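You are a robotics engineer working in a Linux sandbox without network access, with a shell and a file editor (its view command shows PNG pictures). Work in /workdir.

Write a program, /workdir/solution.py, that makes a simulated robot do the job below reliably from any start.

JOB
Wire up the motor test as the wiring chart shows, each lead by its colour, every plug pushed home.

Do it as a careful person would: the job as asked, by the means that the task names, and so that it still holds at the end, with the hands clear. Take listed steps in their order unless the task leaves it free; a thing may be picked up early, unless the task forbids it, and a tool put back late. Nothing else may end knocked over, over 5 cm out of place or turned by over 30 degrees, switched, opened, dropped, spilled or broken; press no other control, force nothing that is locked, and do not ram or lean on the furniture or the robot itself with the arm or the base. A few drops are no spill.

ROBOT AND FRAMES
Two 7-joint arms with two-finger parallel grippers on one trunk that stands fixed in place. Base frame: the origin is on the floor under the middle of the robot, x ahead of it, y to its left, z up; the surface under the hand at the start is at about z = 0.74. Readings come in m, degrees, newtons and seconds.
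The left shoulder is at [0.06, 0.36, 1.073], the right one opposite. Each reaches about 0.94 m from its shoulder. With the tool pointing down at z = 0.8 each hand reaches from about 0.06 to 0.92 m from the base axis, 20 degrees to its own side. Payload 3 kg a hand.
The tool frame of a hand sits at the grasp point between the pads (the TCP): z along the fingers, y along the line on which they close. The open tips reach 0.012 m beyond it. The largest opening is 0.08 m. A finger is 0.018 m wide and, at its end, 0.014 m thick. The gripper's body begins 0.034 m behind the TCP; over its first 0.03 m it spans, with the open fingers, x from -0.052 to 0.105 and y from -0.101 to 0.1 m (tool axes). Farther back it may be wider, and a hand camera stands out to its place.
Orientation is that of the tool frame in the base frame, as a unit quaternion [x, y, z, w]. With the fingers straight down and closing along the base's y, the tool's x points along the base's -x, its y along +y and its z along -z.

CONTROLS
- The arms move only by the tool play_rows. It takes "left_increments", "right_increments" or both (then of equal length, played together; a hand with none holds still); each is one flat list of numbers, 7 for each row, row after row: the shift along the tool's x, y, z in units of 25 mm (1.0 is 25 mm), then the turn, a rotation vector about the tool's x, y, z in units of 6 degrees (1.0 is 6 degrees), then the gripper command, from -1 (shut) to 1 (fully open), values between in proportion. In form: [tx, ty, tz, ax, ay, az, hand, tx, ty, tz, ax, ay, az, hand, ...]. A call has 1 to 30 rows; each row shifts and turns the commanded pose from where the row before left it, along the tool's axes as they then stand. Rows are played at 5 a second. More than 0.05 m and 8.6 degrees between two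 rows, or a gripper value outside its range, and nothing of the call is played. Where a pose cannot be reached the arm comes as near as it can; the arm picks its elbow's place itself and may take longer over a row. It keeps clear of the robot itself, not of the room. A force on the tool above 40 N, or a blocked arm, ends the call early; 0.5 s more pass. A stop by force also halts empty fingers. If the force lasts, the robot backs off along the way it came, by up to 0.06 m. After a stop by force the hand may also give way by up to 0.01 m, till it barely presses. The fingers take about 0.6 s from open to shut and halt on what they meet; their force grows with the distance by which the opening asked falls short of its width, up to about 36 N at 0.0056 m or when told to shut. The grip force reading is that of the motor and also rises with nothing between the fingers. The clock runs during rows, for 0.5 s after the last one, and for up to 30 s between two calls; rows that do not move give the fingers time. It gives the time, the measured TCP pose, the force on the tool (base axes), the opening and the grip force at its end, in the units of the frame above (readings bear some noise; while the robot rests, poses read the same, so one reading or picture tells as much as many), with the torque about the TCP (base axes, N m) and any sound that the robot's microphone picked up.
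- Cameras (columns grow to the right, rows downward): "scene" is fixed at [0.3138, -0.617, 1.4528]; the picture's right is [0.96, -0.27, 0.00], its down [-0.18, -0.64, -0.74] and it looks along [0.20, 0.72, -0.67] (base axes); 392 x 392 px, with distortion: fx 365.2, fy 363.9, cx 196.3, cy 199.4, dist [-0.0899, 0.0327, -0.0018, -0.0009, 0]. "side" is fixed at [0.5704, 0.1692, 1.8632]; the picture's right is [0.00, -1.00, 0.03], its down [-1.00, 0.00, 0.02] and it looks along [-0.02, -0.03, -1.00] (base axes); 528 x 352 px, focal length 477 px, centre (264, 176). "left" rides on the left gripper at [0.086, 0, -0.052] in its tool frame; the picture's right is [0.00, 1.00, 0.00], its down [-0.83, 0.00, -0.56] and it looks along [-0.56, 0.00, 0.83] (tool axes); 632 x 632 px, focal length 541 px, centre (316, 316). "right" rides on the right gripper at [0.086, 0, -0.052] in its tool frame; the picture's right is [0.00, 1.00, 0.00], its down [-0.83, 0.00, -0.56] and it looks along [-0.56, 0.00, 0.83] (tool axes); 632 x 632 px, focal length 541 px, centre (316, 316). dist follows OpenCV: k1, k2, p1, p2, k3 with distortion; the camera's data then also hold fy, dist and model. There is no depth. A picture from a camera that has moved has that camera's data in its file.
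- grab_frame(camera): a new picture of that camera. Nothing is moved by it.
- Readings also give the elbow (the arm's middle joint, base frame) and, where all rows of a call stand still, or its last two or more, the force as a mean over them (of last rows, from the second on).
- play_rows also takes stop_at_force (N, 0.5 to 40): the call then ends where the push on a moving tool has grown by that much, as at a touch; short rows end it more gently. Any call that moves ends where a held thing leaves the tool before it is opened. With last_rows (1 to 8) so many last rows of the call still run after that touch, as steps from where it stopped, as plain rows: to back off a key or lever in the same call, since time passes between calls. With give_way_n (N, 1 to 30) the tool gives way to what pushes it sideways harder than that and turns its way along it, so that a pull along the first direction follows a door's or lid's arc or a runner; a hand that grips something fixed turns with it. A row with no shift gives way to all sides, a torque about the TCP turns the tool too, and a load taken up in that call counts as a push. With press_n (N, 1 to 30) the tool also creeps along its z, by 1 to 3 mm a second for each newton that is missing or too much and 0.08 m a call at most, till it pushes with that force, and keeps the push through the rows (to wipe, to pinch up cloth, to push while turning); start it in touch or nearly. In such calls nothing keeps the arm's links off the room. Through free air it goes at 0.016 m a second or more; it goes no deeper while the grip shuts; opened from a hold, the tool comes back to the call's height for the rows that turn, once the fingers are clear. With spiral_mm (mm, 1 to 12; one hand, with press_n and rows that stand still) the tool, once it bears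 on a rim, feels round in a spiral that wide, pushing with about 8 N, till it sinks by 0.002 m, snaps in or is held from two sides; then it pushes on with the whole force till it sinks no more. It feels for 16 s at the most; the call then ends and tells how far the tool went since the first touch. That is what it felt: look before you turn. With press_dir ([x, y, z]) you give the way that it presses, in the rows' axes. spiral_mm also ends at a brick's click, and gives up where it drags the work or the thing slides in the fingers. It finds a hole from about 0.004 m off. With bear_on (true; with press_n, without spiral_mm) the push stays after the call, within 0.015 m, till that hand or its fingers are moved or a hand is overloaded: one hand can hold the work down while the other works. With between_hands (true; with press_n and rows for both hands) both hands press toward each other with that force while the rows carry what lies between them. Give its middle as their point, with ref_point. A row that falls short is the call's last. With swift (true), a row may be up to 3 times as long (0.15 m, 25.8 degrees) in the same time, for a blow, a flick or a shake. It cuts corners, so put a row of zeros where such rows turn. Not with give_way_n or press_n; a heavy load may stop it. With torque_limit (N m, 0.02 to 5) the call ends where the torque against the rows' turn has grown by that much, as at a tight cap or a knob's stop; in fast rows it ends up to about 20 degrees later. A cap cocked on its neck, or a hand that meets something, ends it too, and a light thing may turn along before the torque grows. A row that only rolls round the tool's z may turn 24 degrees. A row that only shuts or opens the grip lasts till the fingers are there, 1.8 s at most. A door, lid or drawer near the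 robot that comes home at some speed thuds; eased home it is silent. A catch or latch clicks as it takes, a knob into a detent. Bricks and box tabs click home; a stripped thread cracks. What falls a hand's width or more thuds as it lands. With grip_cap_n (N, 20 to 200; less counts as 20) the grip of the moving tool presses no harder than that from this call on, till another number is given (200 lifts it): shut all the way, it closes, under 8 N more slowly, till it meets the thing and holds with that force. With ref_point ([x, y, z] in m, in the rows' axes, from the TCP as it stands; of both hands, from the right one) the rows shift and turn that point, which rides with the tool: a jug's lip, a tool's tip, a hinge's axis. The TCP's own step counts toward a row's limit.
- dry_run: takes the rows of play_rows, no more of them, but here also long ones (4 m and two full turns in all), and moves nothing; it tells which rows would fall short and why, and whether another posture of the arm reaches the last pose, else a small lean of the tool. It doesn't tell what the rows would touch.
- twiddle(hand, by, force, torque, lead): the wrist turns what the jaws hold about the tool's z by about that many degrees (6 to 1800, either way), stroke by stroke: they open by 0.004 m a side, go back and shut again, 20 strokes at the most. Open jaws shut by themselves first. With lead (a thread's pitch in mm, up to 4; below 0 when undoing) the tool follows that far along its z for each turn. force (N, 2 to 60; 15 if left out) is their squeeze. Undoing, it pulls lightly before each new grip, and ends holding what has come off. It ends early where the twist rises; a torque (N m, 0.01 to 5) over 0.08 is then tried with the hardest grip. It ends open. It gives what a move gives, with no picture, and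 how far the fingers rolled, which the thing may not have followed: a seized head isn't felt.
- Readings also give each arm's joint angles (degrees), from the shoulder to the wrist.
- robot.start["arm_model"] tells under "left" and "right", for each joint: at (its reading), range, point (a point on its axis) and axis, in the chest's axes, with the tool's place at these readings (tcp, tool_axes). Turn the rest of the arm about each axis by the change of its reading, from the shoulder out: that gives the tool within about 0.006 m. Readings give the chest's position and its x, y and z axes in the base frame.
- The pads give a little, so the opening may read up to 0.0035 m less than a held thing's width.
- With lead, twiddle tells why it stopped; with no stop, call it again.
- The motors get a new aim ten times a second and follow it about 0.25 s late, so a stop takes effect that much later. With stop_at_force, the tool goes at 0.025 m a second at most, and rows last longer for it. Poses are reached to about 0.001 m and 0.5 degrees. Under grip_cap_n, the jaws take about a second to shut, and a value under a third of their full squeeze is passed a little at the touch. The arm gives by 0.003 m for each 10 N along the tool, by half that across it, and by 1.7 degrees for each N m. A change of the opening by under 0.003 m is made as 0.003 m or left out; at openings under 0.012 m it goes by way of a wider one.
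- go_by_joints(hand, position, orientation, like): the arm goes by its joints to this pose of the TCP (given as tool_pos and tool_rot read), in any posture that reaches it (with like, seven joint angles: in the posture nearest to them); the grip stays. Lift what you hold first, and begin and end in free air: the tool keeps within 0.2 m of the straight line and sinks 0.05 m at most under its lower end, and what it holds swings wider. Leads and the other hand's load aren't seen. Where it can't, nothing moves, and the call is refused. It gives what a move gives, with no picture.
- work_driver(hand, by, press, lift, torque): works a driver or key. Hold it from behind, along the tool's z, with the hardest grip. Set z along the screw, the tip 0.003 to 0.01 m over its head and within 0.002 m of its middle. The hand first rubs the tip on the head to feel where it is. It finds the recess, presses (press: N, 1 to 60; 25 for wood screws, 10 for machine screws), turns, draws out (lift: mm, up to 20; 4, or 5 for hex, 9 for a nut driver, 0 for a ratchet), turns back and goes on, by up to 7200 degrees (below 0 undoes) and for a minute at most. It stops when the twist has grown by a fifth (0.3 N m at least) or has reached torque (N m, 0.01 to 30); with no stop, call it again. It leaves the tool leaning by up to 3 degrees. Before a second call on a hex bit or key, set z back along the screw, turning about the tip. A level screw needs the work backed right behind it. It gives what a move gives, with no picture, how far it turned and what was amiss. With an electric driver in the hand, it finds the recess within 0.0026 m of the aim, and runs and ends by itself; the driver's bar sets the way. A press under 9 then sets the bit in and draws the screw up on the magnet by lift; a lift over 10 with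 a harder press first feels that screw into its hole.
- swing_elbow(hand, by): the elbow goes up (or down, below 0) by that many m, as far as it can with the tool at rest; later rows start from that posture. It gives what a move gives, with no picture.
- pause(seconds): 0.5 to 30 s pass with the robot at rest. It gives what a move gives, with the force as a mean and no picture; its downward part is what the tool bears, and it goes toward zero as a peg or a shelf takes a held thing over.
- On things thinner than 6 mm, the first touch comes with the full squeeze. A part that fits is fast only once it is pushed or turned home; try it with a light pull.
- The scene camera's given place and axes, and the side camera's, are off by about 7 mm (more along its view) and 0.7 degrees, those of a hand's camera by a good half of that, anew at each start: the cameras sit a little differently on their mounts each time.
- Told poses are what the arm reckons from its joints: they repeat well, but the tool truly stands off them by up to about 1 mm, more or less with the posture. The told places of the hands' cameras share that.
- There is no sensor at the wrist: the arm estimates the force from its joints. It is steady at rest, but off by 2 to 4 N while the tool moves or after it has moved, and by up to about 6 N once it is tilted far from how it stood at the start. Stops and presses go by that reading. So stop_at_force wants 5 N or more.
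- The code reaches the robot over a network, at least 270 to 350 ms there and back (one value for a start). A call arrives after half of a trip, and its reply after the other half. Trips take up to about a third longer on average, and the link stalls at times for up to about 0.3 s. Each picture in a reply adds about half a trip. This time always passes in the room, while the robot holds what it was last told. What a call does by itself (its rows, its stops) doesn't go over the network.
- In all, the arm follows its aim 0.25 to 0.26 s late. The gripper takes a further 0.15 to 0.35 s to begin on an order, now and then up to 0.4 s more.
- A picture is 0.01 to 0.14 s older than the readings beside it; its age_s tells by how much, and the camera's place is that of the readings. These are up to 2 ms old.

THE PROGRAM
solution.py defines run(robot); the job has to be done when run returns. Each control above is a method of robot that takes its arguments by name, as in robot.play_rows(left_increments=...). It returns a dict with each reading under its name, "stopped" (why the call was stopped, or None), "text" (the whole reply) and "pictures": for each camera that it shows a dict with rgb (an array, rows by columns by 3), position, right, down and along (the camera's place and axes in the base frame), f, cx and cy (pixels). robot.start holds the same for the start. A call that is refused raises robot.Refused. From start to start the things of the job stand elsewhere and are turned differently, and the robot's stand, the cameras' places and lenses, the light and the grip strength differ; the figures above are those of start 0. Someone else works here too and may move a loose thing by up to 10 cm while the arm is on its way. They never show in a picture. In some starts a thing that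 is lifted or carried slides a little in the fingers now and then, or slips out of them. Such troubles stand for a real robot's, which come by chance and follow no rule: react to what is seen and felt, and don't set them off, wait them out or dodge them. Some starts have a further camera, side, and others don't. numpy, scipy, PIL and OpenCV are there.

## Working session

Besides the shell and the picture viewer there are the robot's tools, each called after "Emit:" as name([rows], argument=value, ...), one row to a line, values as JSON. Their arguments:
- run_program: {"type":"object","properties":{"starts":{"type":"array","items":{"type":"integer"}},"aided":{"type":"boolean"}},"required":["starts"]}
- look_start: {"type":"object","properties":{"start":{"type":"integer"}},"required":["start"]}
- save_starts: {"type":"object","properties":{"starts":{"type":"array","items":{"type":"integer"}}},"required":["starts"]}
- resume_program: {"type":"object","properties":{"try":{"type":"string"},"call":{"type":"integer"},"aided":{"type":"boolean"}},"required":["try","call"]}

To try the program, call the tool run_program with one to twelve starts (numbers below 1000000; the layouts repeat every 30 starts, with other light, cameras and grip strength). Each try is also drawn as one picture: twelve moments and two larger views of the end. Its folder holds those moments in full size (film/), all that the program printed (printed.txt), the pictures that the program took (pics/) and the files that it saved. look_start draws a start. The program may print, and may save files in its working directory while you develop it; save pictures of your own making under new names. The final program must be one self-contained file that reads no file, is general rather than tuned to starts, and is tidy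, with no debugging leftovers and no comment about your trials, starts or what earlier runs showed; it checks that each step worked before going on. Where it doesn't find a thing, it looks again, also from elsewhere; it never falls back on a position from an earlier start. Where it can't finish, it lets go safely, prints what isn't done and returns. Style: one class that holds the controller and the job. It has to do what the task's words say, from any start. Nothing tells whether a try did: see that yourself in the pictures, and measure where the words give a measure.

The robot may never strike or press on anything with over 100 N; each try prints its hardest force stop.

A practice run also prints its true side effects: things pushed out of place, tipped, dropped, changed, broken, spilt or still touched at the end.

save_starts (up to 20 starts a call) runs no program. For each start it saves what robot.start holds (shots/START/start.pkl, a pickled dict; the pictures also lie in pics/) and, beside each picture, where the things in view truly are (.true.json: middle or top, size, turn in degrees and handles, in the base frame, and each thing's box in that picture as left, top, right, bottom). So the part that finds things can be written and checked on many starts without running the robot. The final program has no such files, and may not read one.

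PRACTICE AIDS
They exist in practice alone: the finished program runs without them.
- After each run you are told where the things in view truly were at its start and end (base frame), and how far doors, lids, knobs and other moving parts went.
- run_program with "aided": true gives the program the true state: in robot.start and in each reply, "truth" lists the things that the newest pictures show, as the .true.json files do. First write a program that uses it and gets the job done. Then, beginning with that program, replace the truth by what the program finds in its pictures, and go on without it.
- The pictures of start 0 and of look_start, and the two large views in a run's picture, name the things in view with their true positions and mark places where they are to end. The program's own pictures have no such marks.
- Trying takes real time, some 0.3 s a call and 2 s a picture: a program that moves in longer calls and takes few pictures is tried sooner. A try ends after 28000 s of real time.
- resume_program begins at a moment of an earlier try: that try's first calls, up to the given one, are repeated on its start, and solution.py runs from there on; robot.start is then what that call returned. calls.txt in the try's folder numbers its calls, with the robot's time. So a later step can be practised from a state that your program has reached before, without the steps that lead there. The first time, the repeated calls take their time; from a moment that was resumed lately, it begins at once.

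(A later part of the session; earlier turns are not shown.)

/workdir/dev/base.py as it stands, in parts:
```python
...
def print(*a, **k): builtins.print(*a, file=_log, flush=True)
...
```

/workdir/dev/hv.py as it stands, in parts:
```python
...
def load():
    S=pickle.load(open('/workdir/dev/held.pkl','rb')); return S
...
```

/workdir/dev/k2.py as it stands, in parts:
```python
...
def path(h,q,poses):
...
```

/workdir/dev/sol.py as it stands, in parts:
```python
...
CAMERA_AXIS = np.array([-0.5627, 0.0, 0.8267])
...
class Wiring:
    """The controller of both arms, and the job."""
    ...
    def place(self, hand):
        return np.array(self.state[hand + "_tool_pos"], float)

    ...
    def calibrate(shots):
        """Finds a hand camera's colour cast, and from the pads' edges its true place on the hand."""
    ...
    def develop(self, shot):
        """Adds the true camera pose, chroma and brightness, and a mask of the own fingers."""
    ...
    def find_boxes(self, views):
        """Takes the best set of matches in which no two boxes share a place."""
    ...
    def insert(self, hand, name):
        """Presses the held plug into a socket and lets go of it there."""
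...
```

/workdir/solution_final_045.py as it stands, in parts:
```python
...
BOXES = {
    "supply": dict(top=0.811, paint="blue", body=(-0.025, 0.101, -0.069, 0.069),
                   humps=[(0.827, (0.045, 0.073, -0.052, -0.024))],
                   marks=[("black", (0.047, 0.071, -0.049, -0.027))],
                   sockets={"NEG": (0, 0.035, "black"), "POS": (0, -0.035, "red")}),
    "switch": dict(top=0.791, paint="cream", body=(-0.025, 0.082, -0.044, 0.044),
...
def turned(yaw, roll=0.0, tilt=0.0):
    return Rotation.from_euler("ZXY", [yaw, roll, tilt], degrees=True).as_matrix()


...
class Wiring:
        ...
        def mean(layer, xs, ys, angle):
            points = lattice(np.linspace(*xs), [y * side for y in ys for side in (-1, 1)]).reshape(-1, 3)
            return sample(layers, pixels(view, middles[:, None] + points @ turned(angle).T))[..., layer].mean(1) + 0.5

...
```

View /workdir/v/end0.png

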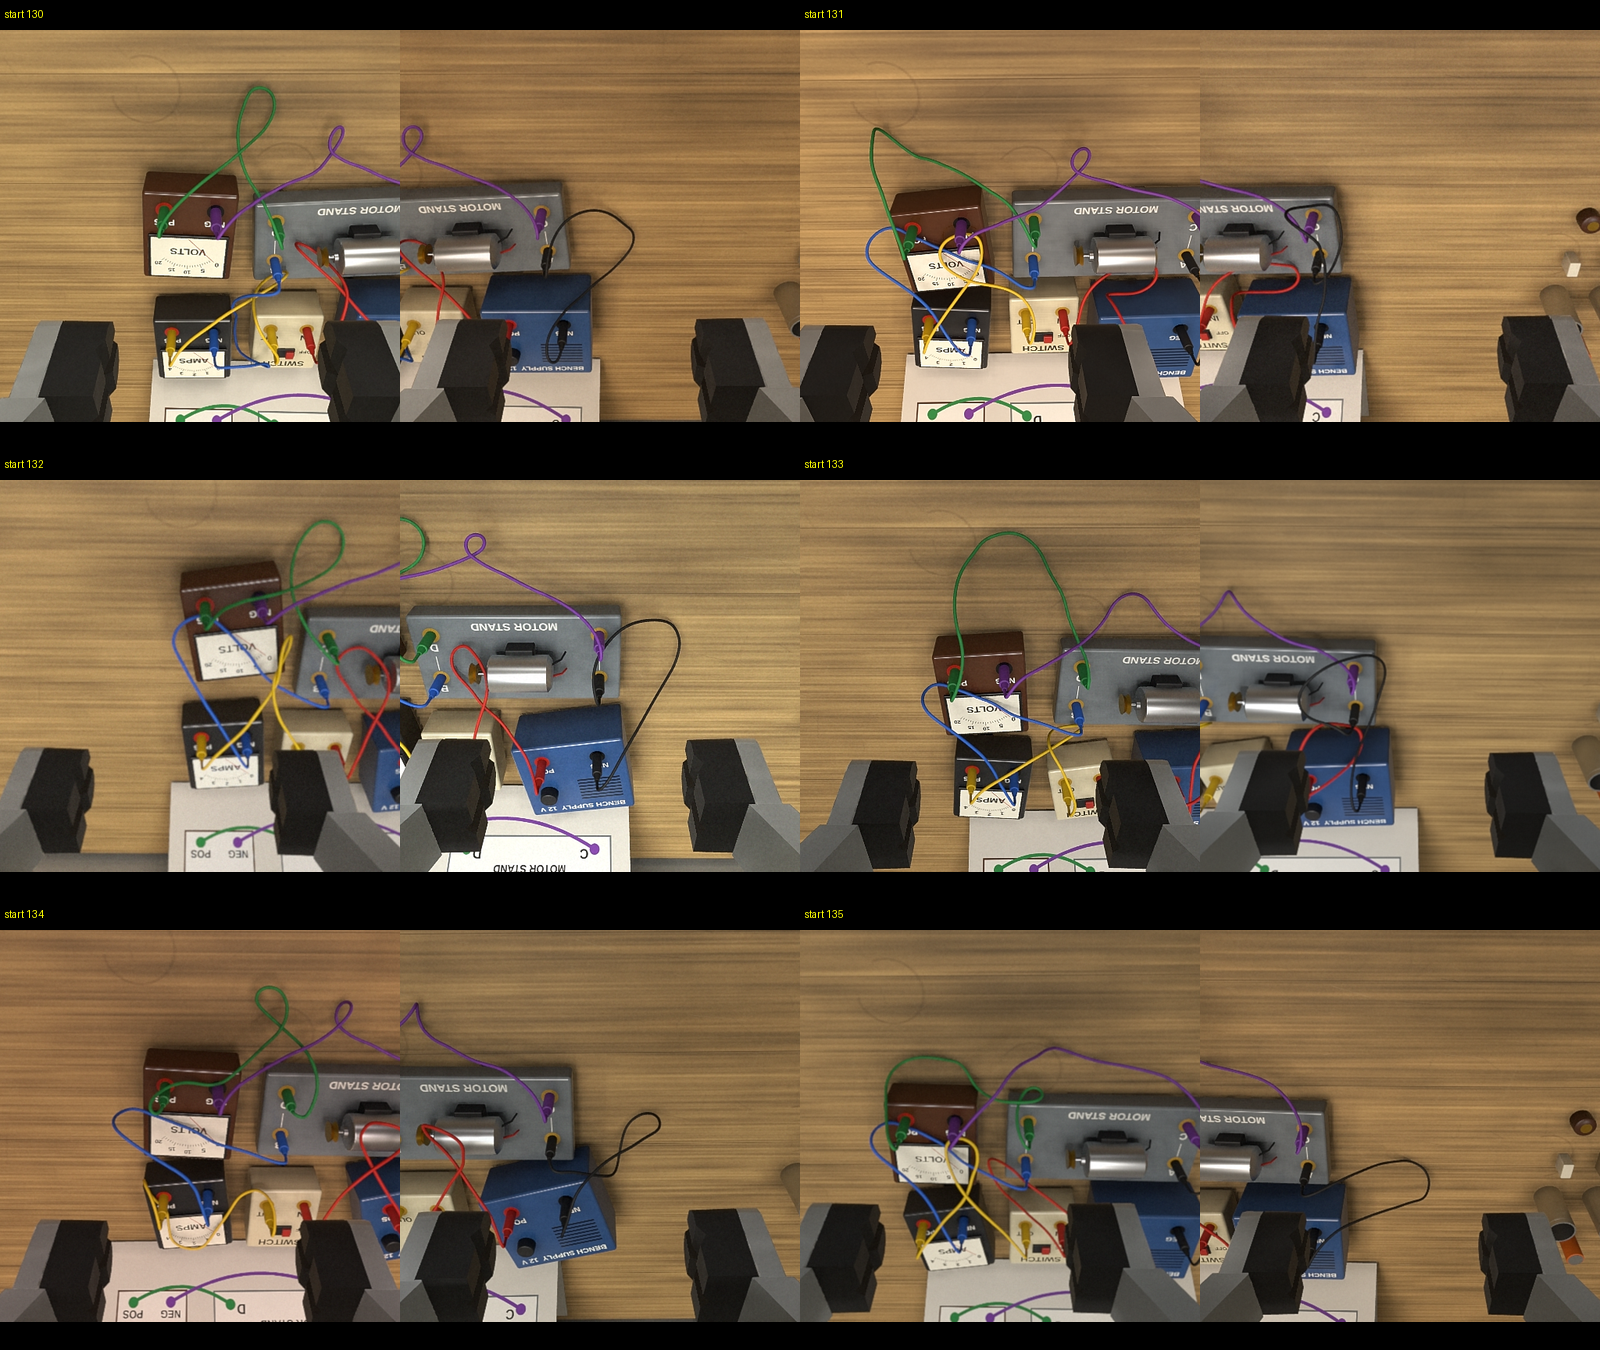

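View /workdir/v/end1.png

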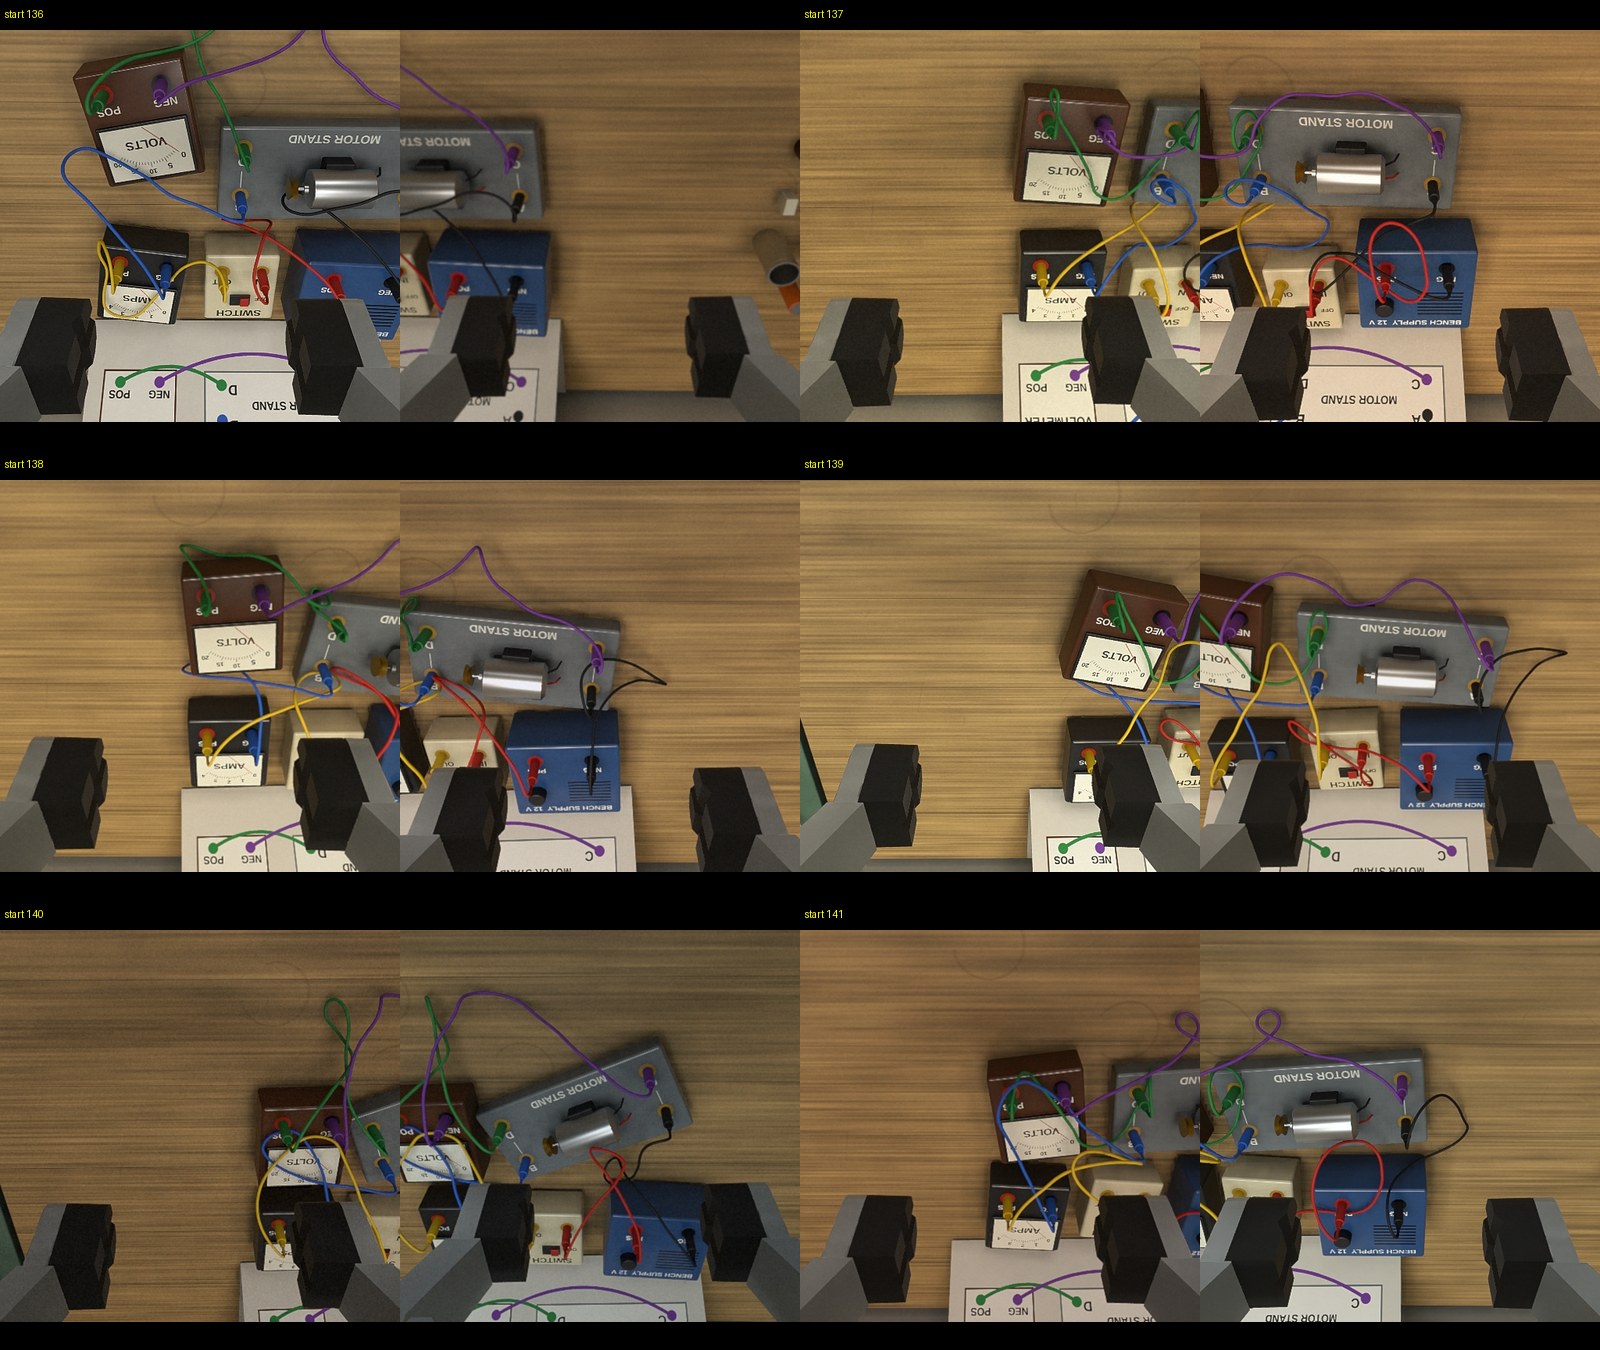

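```bash
cd /workdir && ls shots | tr '\n' ' '; python3 - <<'E'
import json,glob
f=sorted(glob.glob('shots/20/pics/*.true.json'))
print(f)
for g in f[:4]:
    j=json.load(open(g)); j=j if isinstance(j,list) else j.get('things',j)
    print([ (t['name'],t.get('centre'),t.get('yaw')) for t in j if 'plug' not in t['name'] and 'lead' not in t['name']][:12])
E
grep -h "box s\|box v\|box a" runs/0{3,4}*_start{20,50,80,110}/log.txt 2>/dev/null | cut -c1-90 | head -12
```

```text
0 1 10 11 12 13 14 15 16 17 18 19 2 20 21 22 23 24 25 26 27 28 29 3 4 5 6 7 8 9 ['shots/20/pics/000_left.true.json', 'shots/20/pics/000_right.true.json', 'shots/20/pics/000_scene.true.json', 'shots/20/pics/000_side.true.json']
[]
[]
[]
[]
  9   12 box supply [(([0.737, 0.276]), -5, (0.85)), (([0.694, 0.295]), -18, (-0.07)), (([
  9   12 box switch [(([0.754, 0.125]), -1, (1.32)), (([0.764, 0.095]), 36, (0.53)), (([0.
  9   12 box ammeter [(([0.74, 0.  ]), 1, (1.28)), (([0.819, 0.15 ]), -36, (0.61)), (([ 0.
  9   12 box voltmeter [(([ 0.569, -0.005]), -1, (1.26)), (([0.571, 0.025]), -24, (0.63)),
  9   12 box stand [(([0.621, 0.205]), -1, (0.97)), (([0.61 , 0.172]), 3, (0.37)), (([0.82
 12   14 box supply [(([0.737, 0.274]), -5, (0.9)), (([0.688, 0.288]), -12, (-0.03)), (([0
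 12   14 box switch [(([0.753, 0.123]), -1, (1.31)), (([0.765, 0.094]), 36, (0.52)), (([ 0
 12   14 box ammeter [(([ 0.739, -0.002]), 2, (1.25)), (([0.819, 0.15 ]), -36, (0.59)), ((
 12   14 box voltmeter [(([ 0.568, -0.007]), -1, (1.25)), (([0.572, 0.025]), -27, (0.62)),
 12   14 box stand [(([0.621, 0.204]), -1, (0.97)), (([0.614, 0.172]), 3, (0.35)), (([0.56
```

```bash
cd /workdir && cat > dev/moved.py <<'E'
import sys,glob,json,os,numpy as np
from PIL import Image
from types import SimpleNamespace as T
sys.path.insert(0,'/workdir'); import solution_final_045 as S
class R: 
    start={'left_opening':.08,'right_opening':.08}; Refused=KeyError
def shots(files):
    out=[]
    for f in files:
        j=json.load(open(f[:-4]+'.json')); j=j.get('camera',j) if 'position' not in j else j
        axes=np.array([j[k] for k in('right','down','along')],float).T; place=np.array(j['position'],float)
        cam=np.array([[0,1,0],[-S.CAMERA_AXIS[2],0,S.CAMERA_AXIS[0]],S.CAMERA_AXIS]).T
        ta=axes@cam.T
        out.append(T(hand=f.split('_')[-1][:-4],rgb=np.array(Image.open(f).convert('RGB')),focal=j['f'],centre=np.array([j['cx'],j['cy']])-.5,place=place,axes=axes,tool=place-ta@S.CAMERA_PLACE,tool_axes=ta,width=.0444))
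    return out
for run in sys.argv[1:]:
    fs=[f for f in sorted(glob.glob(f'/workdir/runs/{run}/pics/*.png'),key=lambda f:int(os.path.basename(f).split('_')[0])) if not os.path.basename(f).startswith('000')]
    w=S.Wiring(R); a=shots(fs[:8]); w.cameras={h:w.calibrate([s for s in a if s.hand==h]) for h in S.SIDE}
    w.find_boxes([w.develop(s) for s in a])
    print(run,json.dumps({n:[*np.round(b.place[:2],4).tolist(),round(float(b.yaw),1)] for n,b in w.boxes.items()}),flush=True)
E
cd dev; (python3 moved.py 045_start13{0,1,2,3,4,5} > /tmp/m1.txt 2>&1 & python3 moved.py 045_start13{6,7,8,9} 045_start14{0,1} > /tmp/m2.txt 2>&1; wait); cat /tmp/m1.txt /tmp/m2.txt | cut -c1-230
```

```text
045_start130 {"supply": [0.72, 0.1177, -0.2], "switch": [0.7445, -0.0272, 0.1], "ammeter": [0.7511, -0.154, 0.5], "voltmeter": [0.551, -0.1555, -2.1], "stand": [0.6044, 0.0408, 2.1]}
045_start131 {"supply": [0.7232, 0.0626, 2.0], "switch": [0.7123, -0.0751, 2.3], "ammeter": [0.7268, -0.198, -3.6], "voltmeter": [0.5684, -0.2027, 6.7], "stand": [0.6023, 0.0034, 1.0]}
045_start132 {"supply": [0.6936, 0.1637, 9.2], "switch": [0.6962, 0.019, 0.2], "ammeter": [0.6767, -0.1026, 1.6], "voltmeter": [0.4783, -0.0999, 9.4], "stand": [0.5641, 0.1042, -0.0]}
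045_start133 {"supply": [0.7293, 0.1179, 3.1], "switch": [0.7549, -0.0292, 10.2], "ammeter": [0.7367, -0.1517, -4.4], "voltmeter": [0.5657, -0.1659, 3.8], "stand": [0.6026, 0.0483, -1.4]}
045_start134 {"supply": [0.6844, 0.1236, -0.2], "switch": [0.6981, -0.0304, -5.1], "ammeter": [0.6794, -0.1579, 7.1], "voltmeter": [0.5192, -0.1564, 1.1], "stand": [0.5625, 0.0505, -1.2]}
045_start135 {"supply": [0.7296, 0.0545, -1.6], "switch": [0.7463, -0.0789, 0.0], "ammeter": [0.7403, -0.2133, 9.7], "voltmeter": [0.5683, -0.2145, -2.5], "stand": [0.6176, -0.0079, -2.7]}
045_start136 {"supply": [0.641, 0.0595, -3.5], "switch": [0.6451, -0.081, -0.2], "ammeter": [0.6339, -0.2005, -9.0], "voltmeter": [0.4145, -0.1979, 9.8], "stand": [0.5139, 0.0096, -0.0]}
045_start137 {"supply": [0.6205, 0.2193, 0.7], "switch": [0.6676, 0.0745, 2.3], "ammeter": [0.6369, -0.0585, -1.5], "voltmeter": [0.4441, -0.0599, -6.6], "stand": [0.4956, 0.1416, -2.2]}
045_start138 {"supply": [0.6827, 0.1578, -1.5], "switch": [0.6971, 0.0218, 0.1], "ammeter": [0.668, -0.1022, 1.8], "voltmeter": [0.4716, -0.1052, 4.2], "stand": [0.5598, 0.0947, -4.8]}
045_start139 {"supply": [0.6842, 0.2711, -0.2], "switch": [0.6879, 0.1289, 3.1], "ammeter": [0.7035, 0.0033, 2.6], "voltmeter": [0.4907, 0.0037, -11.9], "stand": [0.5624, 0.201, -4.3]}
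045_start140 {"supply": [0.7377, 0.2737, -2.6], "switch": [0.7534, 0.1197, -1.1], "ammeter": [0.7397, -0.004, 3.1], "voltmeter": [0.5677, -0.0089, -1.4], "stand": [0.6182, 0.2021, 0.2]}
045_start141 {"supply": [0.6854, 0.1657, 0.8], "switch": [0.6898, 0.0197, -4.8], "ammeter": [0.6966, -0.1049, -4.0], "voltmeter": [0.5271, -0.1021, 8.4], "stand": [0.5623, 0.1125, 4.6]}
```

View /workdir/runs/045_start140/film.png

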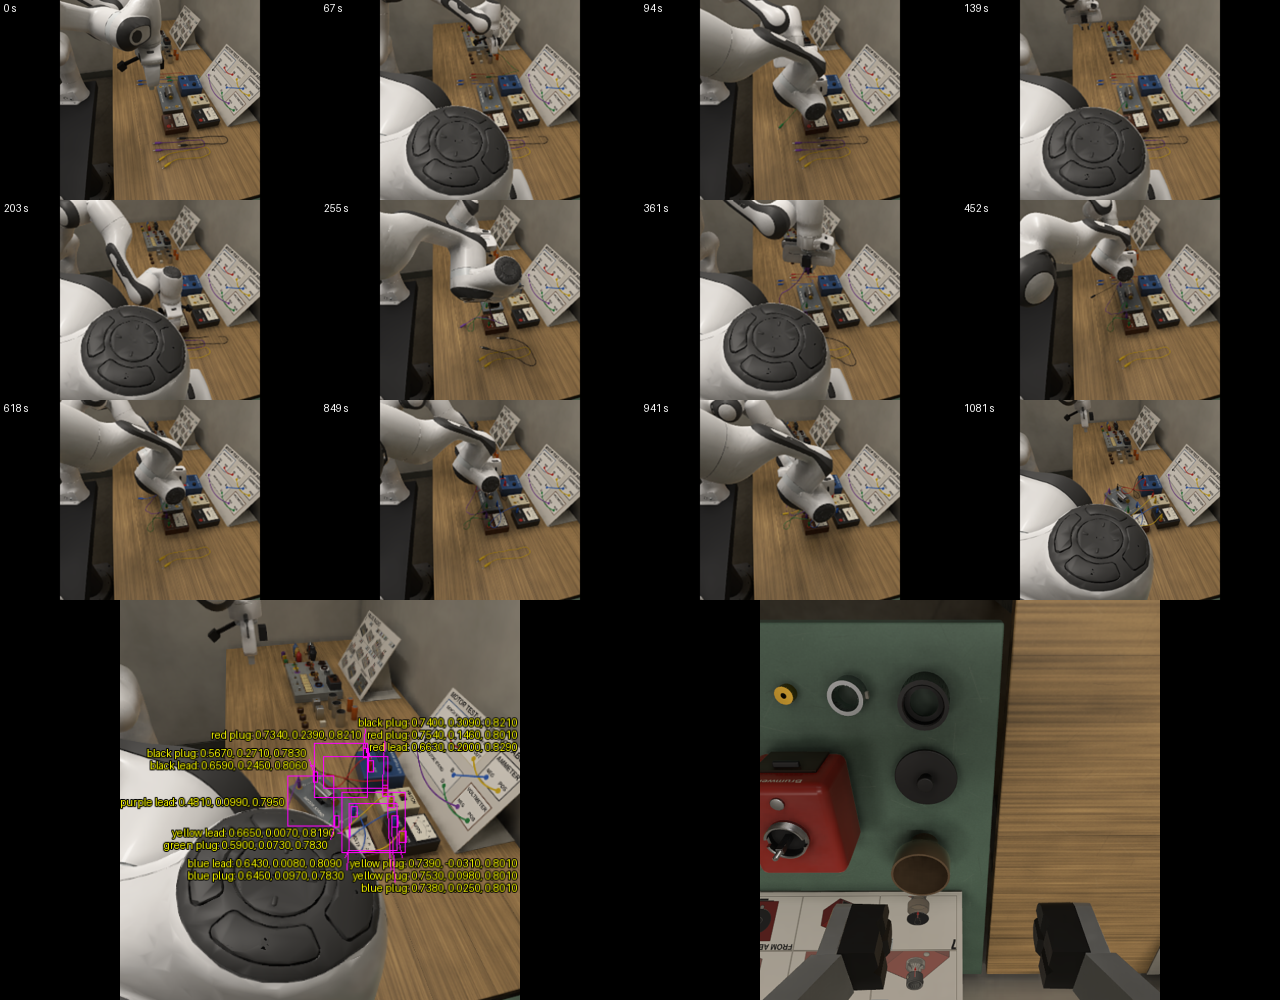

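```bash
cd /workdir && python3 - <<'E'
import json,numpy as np
first={l.split()[0][-3:]:json.loads(l[l.index('{'):]) for f in('/tmp/m1.txt','/tmp/m2.txt') for l in open(f)}
# end truth: supply NEG,POS | switch IN,OUT | ammeter NEG,POS | A,B,D | volt POS
N=None
end={'130':[(.721,.152),(.721,.082),(.745,-.006),(.745,-.054),(.751,-.13),(.752,-.186),(.629,.134),(.639,-.056),(.579,-.059),(.549,-.186)],
'131':[(.721,.096),(.724,.026),(.711,-.053),(.712,-.101),(.728,-.171),(.725,-.227),(.63,.097),(.633,-.093),(.573,-.094),(.571,-.232)],
'132':[(.687,.199),(.698,.13),(.695,.044),(.695,-.004),(.674,-.074),(.679,-.13),(.593,.202),(.594,.012),(.534,.012),(.485,-.128)],
'133':[(.725,.152),(.729,.082),(.748,-.006),(.757,-.053),(.737,-.124),(.733,-.18),(.636,.143),(.632,-.047),(.572,-.045),(.566,-.193)],
'134':[(.66,.161),(.679,.094),(.695,-.006),(.695,-.054),(.675,-.131),(.682,-.186),(.596,.146),(.593,-.044),(.533,-.044),(.513,-.179)],
'135':[N,(.729,.022),(.745,-.056),(.745,-.104),(.734,-.187),(.743,-.242),(.649,.085),(.642,-.105),(.582,-.103),(.565,-.244)],
'136':[(.642,.095),(.638,.025),(.645,-.056),(.645,-.104),(.639,-.172),(.63,-.227),(.544,.103),(.544,-.087),(.484,-.087),(.42,-.225)],
'137':[(.618,.255),(.619,.185),(.665,.1),(.667,.052),(.635,-.029),(.635,-.085),(.527,.237),(.521,.047),(.461,.049),(.441,-.088)],
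'138':[(.682,.19),(.684,.12),(.694,.044),(.694,-.004),(.669,-.078),(.671,-.134),(.6,.19),(.578,.001),(.519,.008),(.476,-.137)],
'139':[(.684,.306),(.684,.236),(.684,.154),(.687,.106),N,(.701,-.024),(.599,.293),(.583,.104),(.523,.109),(.483,-.024)],
'140':[(.74,.309),(.734,.239),(.754,.146),(.753,.098),(.738,.025),(.739,-.031),(.567,.271),(.645,.097),(.59,.073),(.568,-.041)],
'141':[(.685,.2),(.685,.13),(.692,.043),(.688,-.005),(.697,-.077),(.693,-.133),(.585,.208),(.6,.019),(.54,.014),(.53,-.131)]}
import solution_final_045 as S
groups={'supply':[(0,'NEG'),(1,'POS')],'switch':[(2,'IN'),(3,'OUT')],'ammeter':[(4,'NEG'),(5,'POS')],'stand':[(6,'A'),(7,'B'),(8,'D')],'voltmeter':[(9,'POS')]}
for s,e in end.items():
    out=[]
    for n,g in groups.items():
        x,y,yaw=first[s][n]; g=[(e[i],S.BOXES[n]['sockets'][l][:2]) for i,l in g if e[i]]
        b=np.array([p for p,_ in g]); a=np.array([q for _,q in g]); y2=yaw
        if len(g)>1:
            A,B=a-a.mean(0),b-b.mean(0); y2=np.degrees(np.arctan2((A[:,0]*B[:,1]-A[:,1]*B[:,0]).sum(),(A*B).sum()))
        R=lambda t:S.turned(t)[:2,:2]; c=np.array([np.mean(S.BOXES[n]['body'][:2]),0])
        d=(b.mean(0)+R(y2)@(c-a.mean(0)))-(np.array([x,y])+R(yaw)@c)
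        out.append('%s %2.0fmm %3.0f°'%(n[:6],1000*np.linalg.norm(d),y2-yaw))
    print(s,' | '.join(out))
E
grep -n "" runs/045_start140/calls.txt | awk -F'[: ]' '$3>935' | awk '{printf "%s %s; ", $2, $4}' | cut -c1-1800; echo; ls runs/045_start140/pics | grep png | sort -n | tail -n 24 | tr '\n' ' '; cat runs/045_start140/printed.txt | head
```

```text
130 supply  1mm   0° | switch  3mm  -0° | ammete  4mm   1° | stand  3mm   1° | voltme  3mm   0°
131 supply  1mm   0° | switch  3mm  -1° | ammete  1mm   1° | stand  2mm  -0° | voltme  2mm   0°
132 supply  1mm  -0° | switch  2mm  -0° | ammete  3mm   4° | stand  3mm   0° | voltme  2mm   0°
133 supply  2mm   0° | switch  2mm   1° | ammete  2mm   0° | stand  2mm   0° | voltme  2mm   0°
134 supply 22mm  16° | switch  4mm   5° | ammete  1mm   0° | stand  2mm   0° | voltme  9mm   0°
135 supply  3mm   0° | switch  2mm   0° | ammete  2mm  -0° | stand  2mm   1° | voltme  3mm   0°
136 supply  1mm   0° | switch  1mm   0° | ammete  1mm  -0° | stand  2mm  -0° | voltme  1mm   0°
137 supply  2mm   0° | switch  2mm   0° | ammete  3mm   2° | stand  2mm   0° | voltme  0mm   0°
138 supply  1mm   3° | switch  4mm  -0° | ammete  4mm   0° | stand  4mm  -2° | voltme  5mm   0°
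139 supply  0mm   0° | switch  3mm   0° | ammete  4mm   0° | stand  1mm  -1° | voltme  2mm   0°
140 supply  1mm  -2° | switch  2mm  -0° | ammete  1mm  -2° | stand 49mm  24° | voltme  4mm   0°
141 supply  1mm  -1° | switch  1mm   0° | ammete  2mm  -0° | stand  1mm  -0° | voltme  2mm   0°
935.1 grab_frame; 936.4 play_rows; 938.2 play_rows; 939.9 play_rows; 941.1 play_rows; 945.1 play_rows; 951.2 go_by_joints; 954.1 go_by_joints; 955.5 play_rows; 955.8 grab_frame; 958.2 play_rows; 958.5 grab_frame; 960.9 play_rows; 962.3 play_rows; 963.7 play_rows; 966.2 play_rows; 967.8 play_rows; 969.8 play_rows; 972.1 play_rows; 975.4 go_by_joints; 980.0 go_by_joints; 981.5 play_rows; 981.9 grab_frame; 985.1 play_rows; 985.4 grab_frame; 987.2 play_rows; 989.4 play_rows; 991.2 play_rows; 992.9 play_rows; 995.5 play_rows; 998.4 play_rows; 998.7 grab_frame; 1001.5 play_rows; 1003.2 play_rows; 1004.8 play_rows; 1008.6 play_rows; 1008.9 grab_frame; 1010.2 play_rows; 1011.9 play_rows; 1013.5 play_rows; 1014.8 play_rows; 1018.8 play_rows; 1025.8 go_by_joints; 1027.3 go_by_joints; 1028.9 play_rows; 1029.2 grab_frame; 1031.5 play_rows; 1031.9 grab_frame; 1034.1 play_rows; 1035.5 play_rows; 1036.9 play_rows; 1039.4 play_rows; 1041.0 play_rows; 1043.1 play_rows; 1045.3 play_rows; 1048.4 go_by_joints; 1052.6 go_by_joints; 1054.4 play_rows; 1054.7 grab_frame; 1055.2 grab_frame; 1057.6 play_rows; 1058.0 grab_frame; 1058.4 grab_frame; 1061.6 play_rows; 1061.9 grab_frame; 1062.4 grab_frame; 1065.6 play_rows; 1068.3 go_by_joints; 1071.7 play_rows; 1072.1 grab_frame; 1072.6 grab_frame; 1078.4 play_rows; 1081.2 go_by_joints; 

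419_left.png 427_left.png 432_left.png 442_left.png 444_left.png 456_left.png 467_left.png 472_left.png 482_left.png 484_left.png 495_right.png 497_right.png 505_right.png 510_right.png 519_right.png 521_right.png 533_left.png 534_right.png 536_left.png 537_right.png 539_left.png 540_right.png 544_left.png 545_right.png Setback: the black plug could not be lifted where it lay.
All plugs are home as the chart shows.
```

```bash
cd /workdir && python3 - <<'E'
from PIL import Image, ImageDraw
import json
names='456_left 467_left 472_left 482_left 484_left 495_right 497_right 505_right 510_right 519_right 521_right 533_left'.split()
o=Image.new('RGB',(1600,1200))
for k,n in enumerate(names):
    im=Image.open(f'runs/045_start140/pics/{n}.png').convert('RGB').resize((400,400),Image.LANCZOS)
    j=json.load(open(f'runs/045_start140/pics/{n}.json'))
    ImageDraw.Draw(im).text((4,4),n+' '+str([round(v,3) for v in j['position']]),fill=(255,255,0))
    o.paste(im,(k%4*400,k//4*400))
o.save('v/a.png')
E
```

```text
(no output)
```

View /workdir/v/a.png

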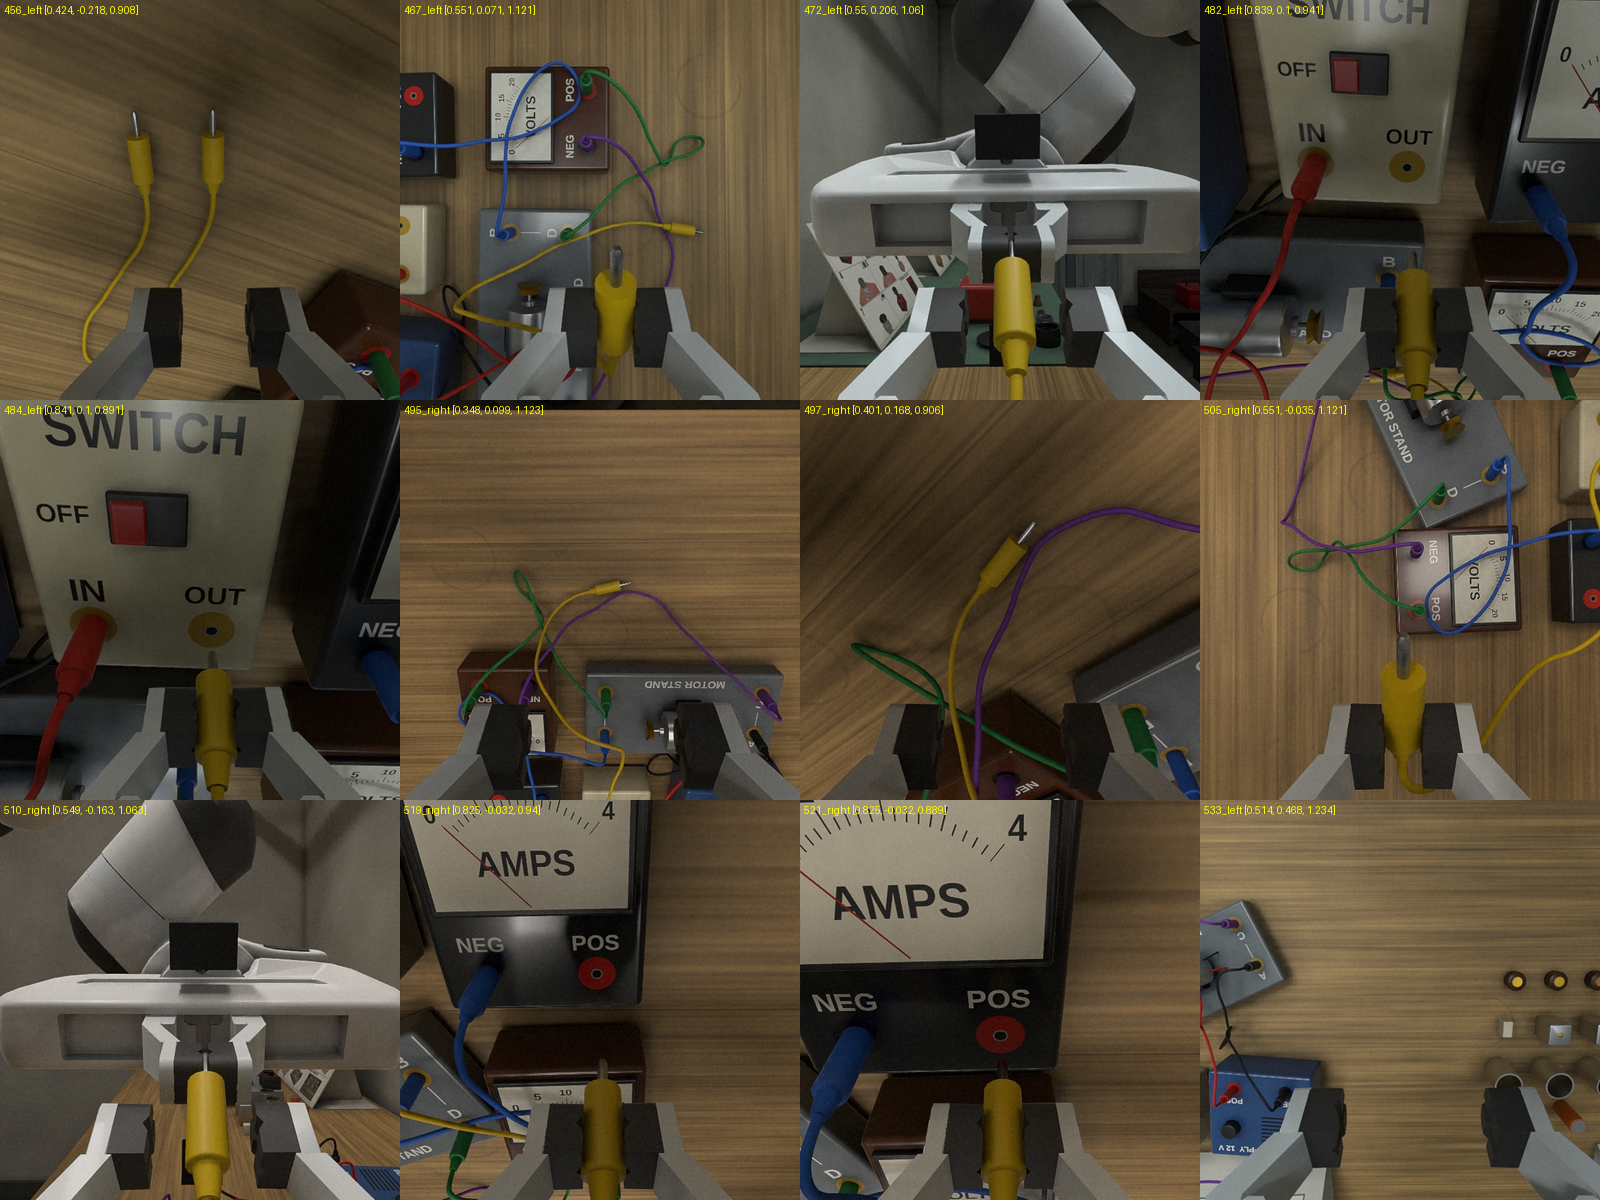

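```bash
cd /workdir && cmp solution.py runs/045_start141/solution.py && echo "identical to the tested file"; grep -n "open(\|pickle\|truth\|\bos\.\|imwrite\|import " solution.py; grep -c "^class " solution.py; grep -n "^class " solution.py; grep -n "#" solution.py | grep -v "# -----" | cut -c1-150; grep -n -i "trial\|earlier run\|start [0-9]\|debug" solution.py
```

```text
identical to the tested file
11:from itertools import combinations, product
12:from types import SimpleNamespace as Thing
14:import cv2
15:import numpy as np
16:from scipy.optimize import least_squares, minimize
17:from scipy.spatial import cKDTree
18:from scipy.spatial.transform import Rotation
3
85:class Setback(Exception):
89:class Slid(Setback):
173:class Wiring:
30:BITE = 0.0092           # how far beyond the TCP a barrel is taken from the table
31:PROUD = 0.021           # how far beyond the TCP a barrel's face stands for plugging
32:HANG = 0.47             # from the TCP down to the tip of a lead's other plug
33:REACH = 0.785           # from the shoulder, with the fingers down
34:WRIST = 0.21            # from the wrist to the TCP
36:MOVING_COST = 14        # of moving a plug before it is lifted; an easy grasp costs about 1
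38:# Spots on a plug's outline: how far ahead of the barrel's face, the radius there, the angle round
39:# the axis, and the way that the edge faces (0 sideways, 1 ahead, -1 back).
51:# Colours as chroma, (r - g, g - b) / (r + g + b), once the table is balanced to WOOD_RGB.
56:# Paints of the boxes: chroma, and brightness as a share of the table's.
60:# Boxes in their own axes, x away from the reader. Areas are (x0, x1, y0, y1).
93:# A picture that shows nothing of use can also upset the arithmetic.
1267:            # Let go in the air, a cable may stay hanging on a pad.
1732:        # Let go upright, a plug may stay hanging on a pad by its cable.
```

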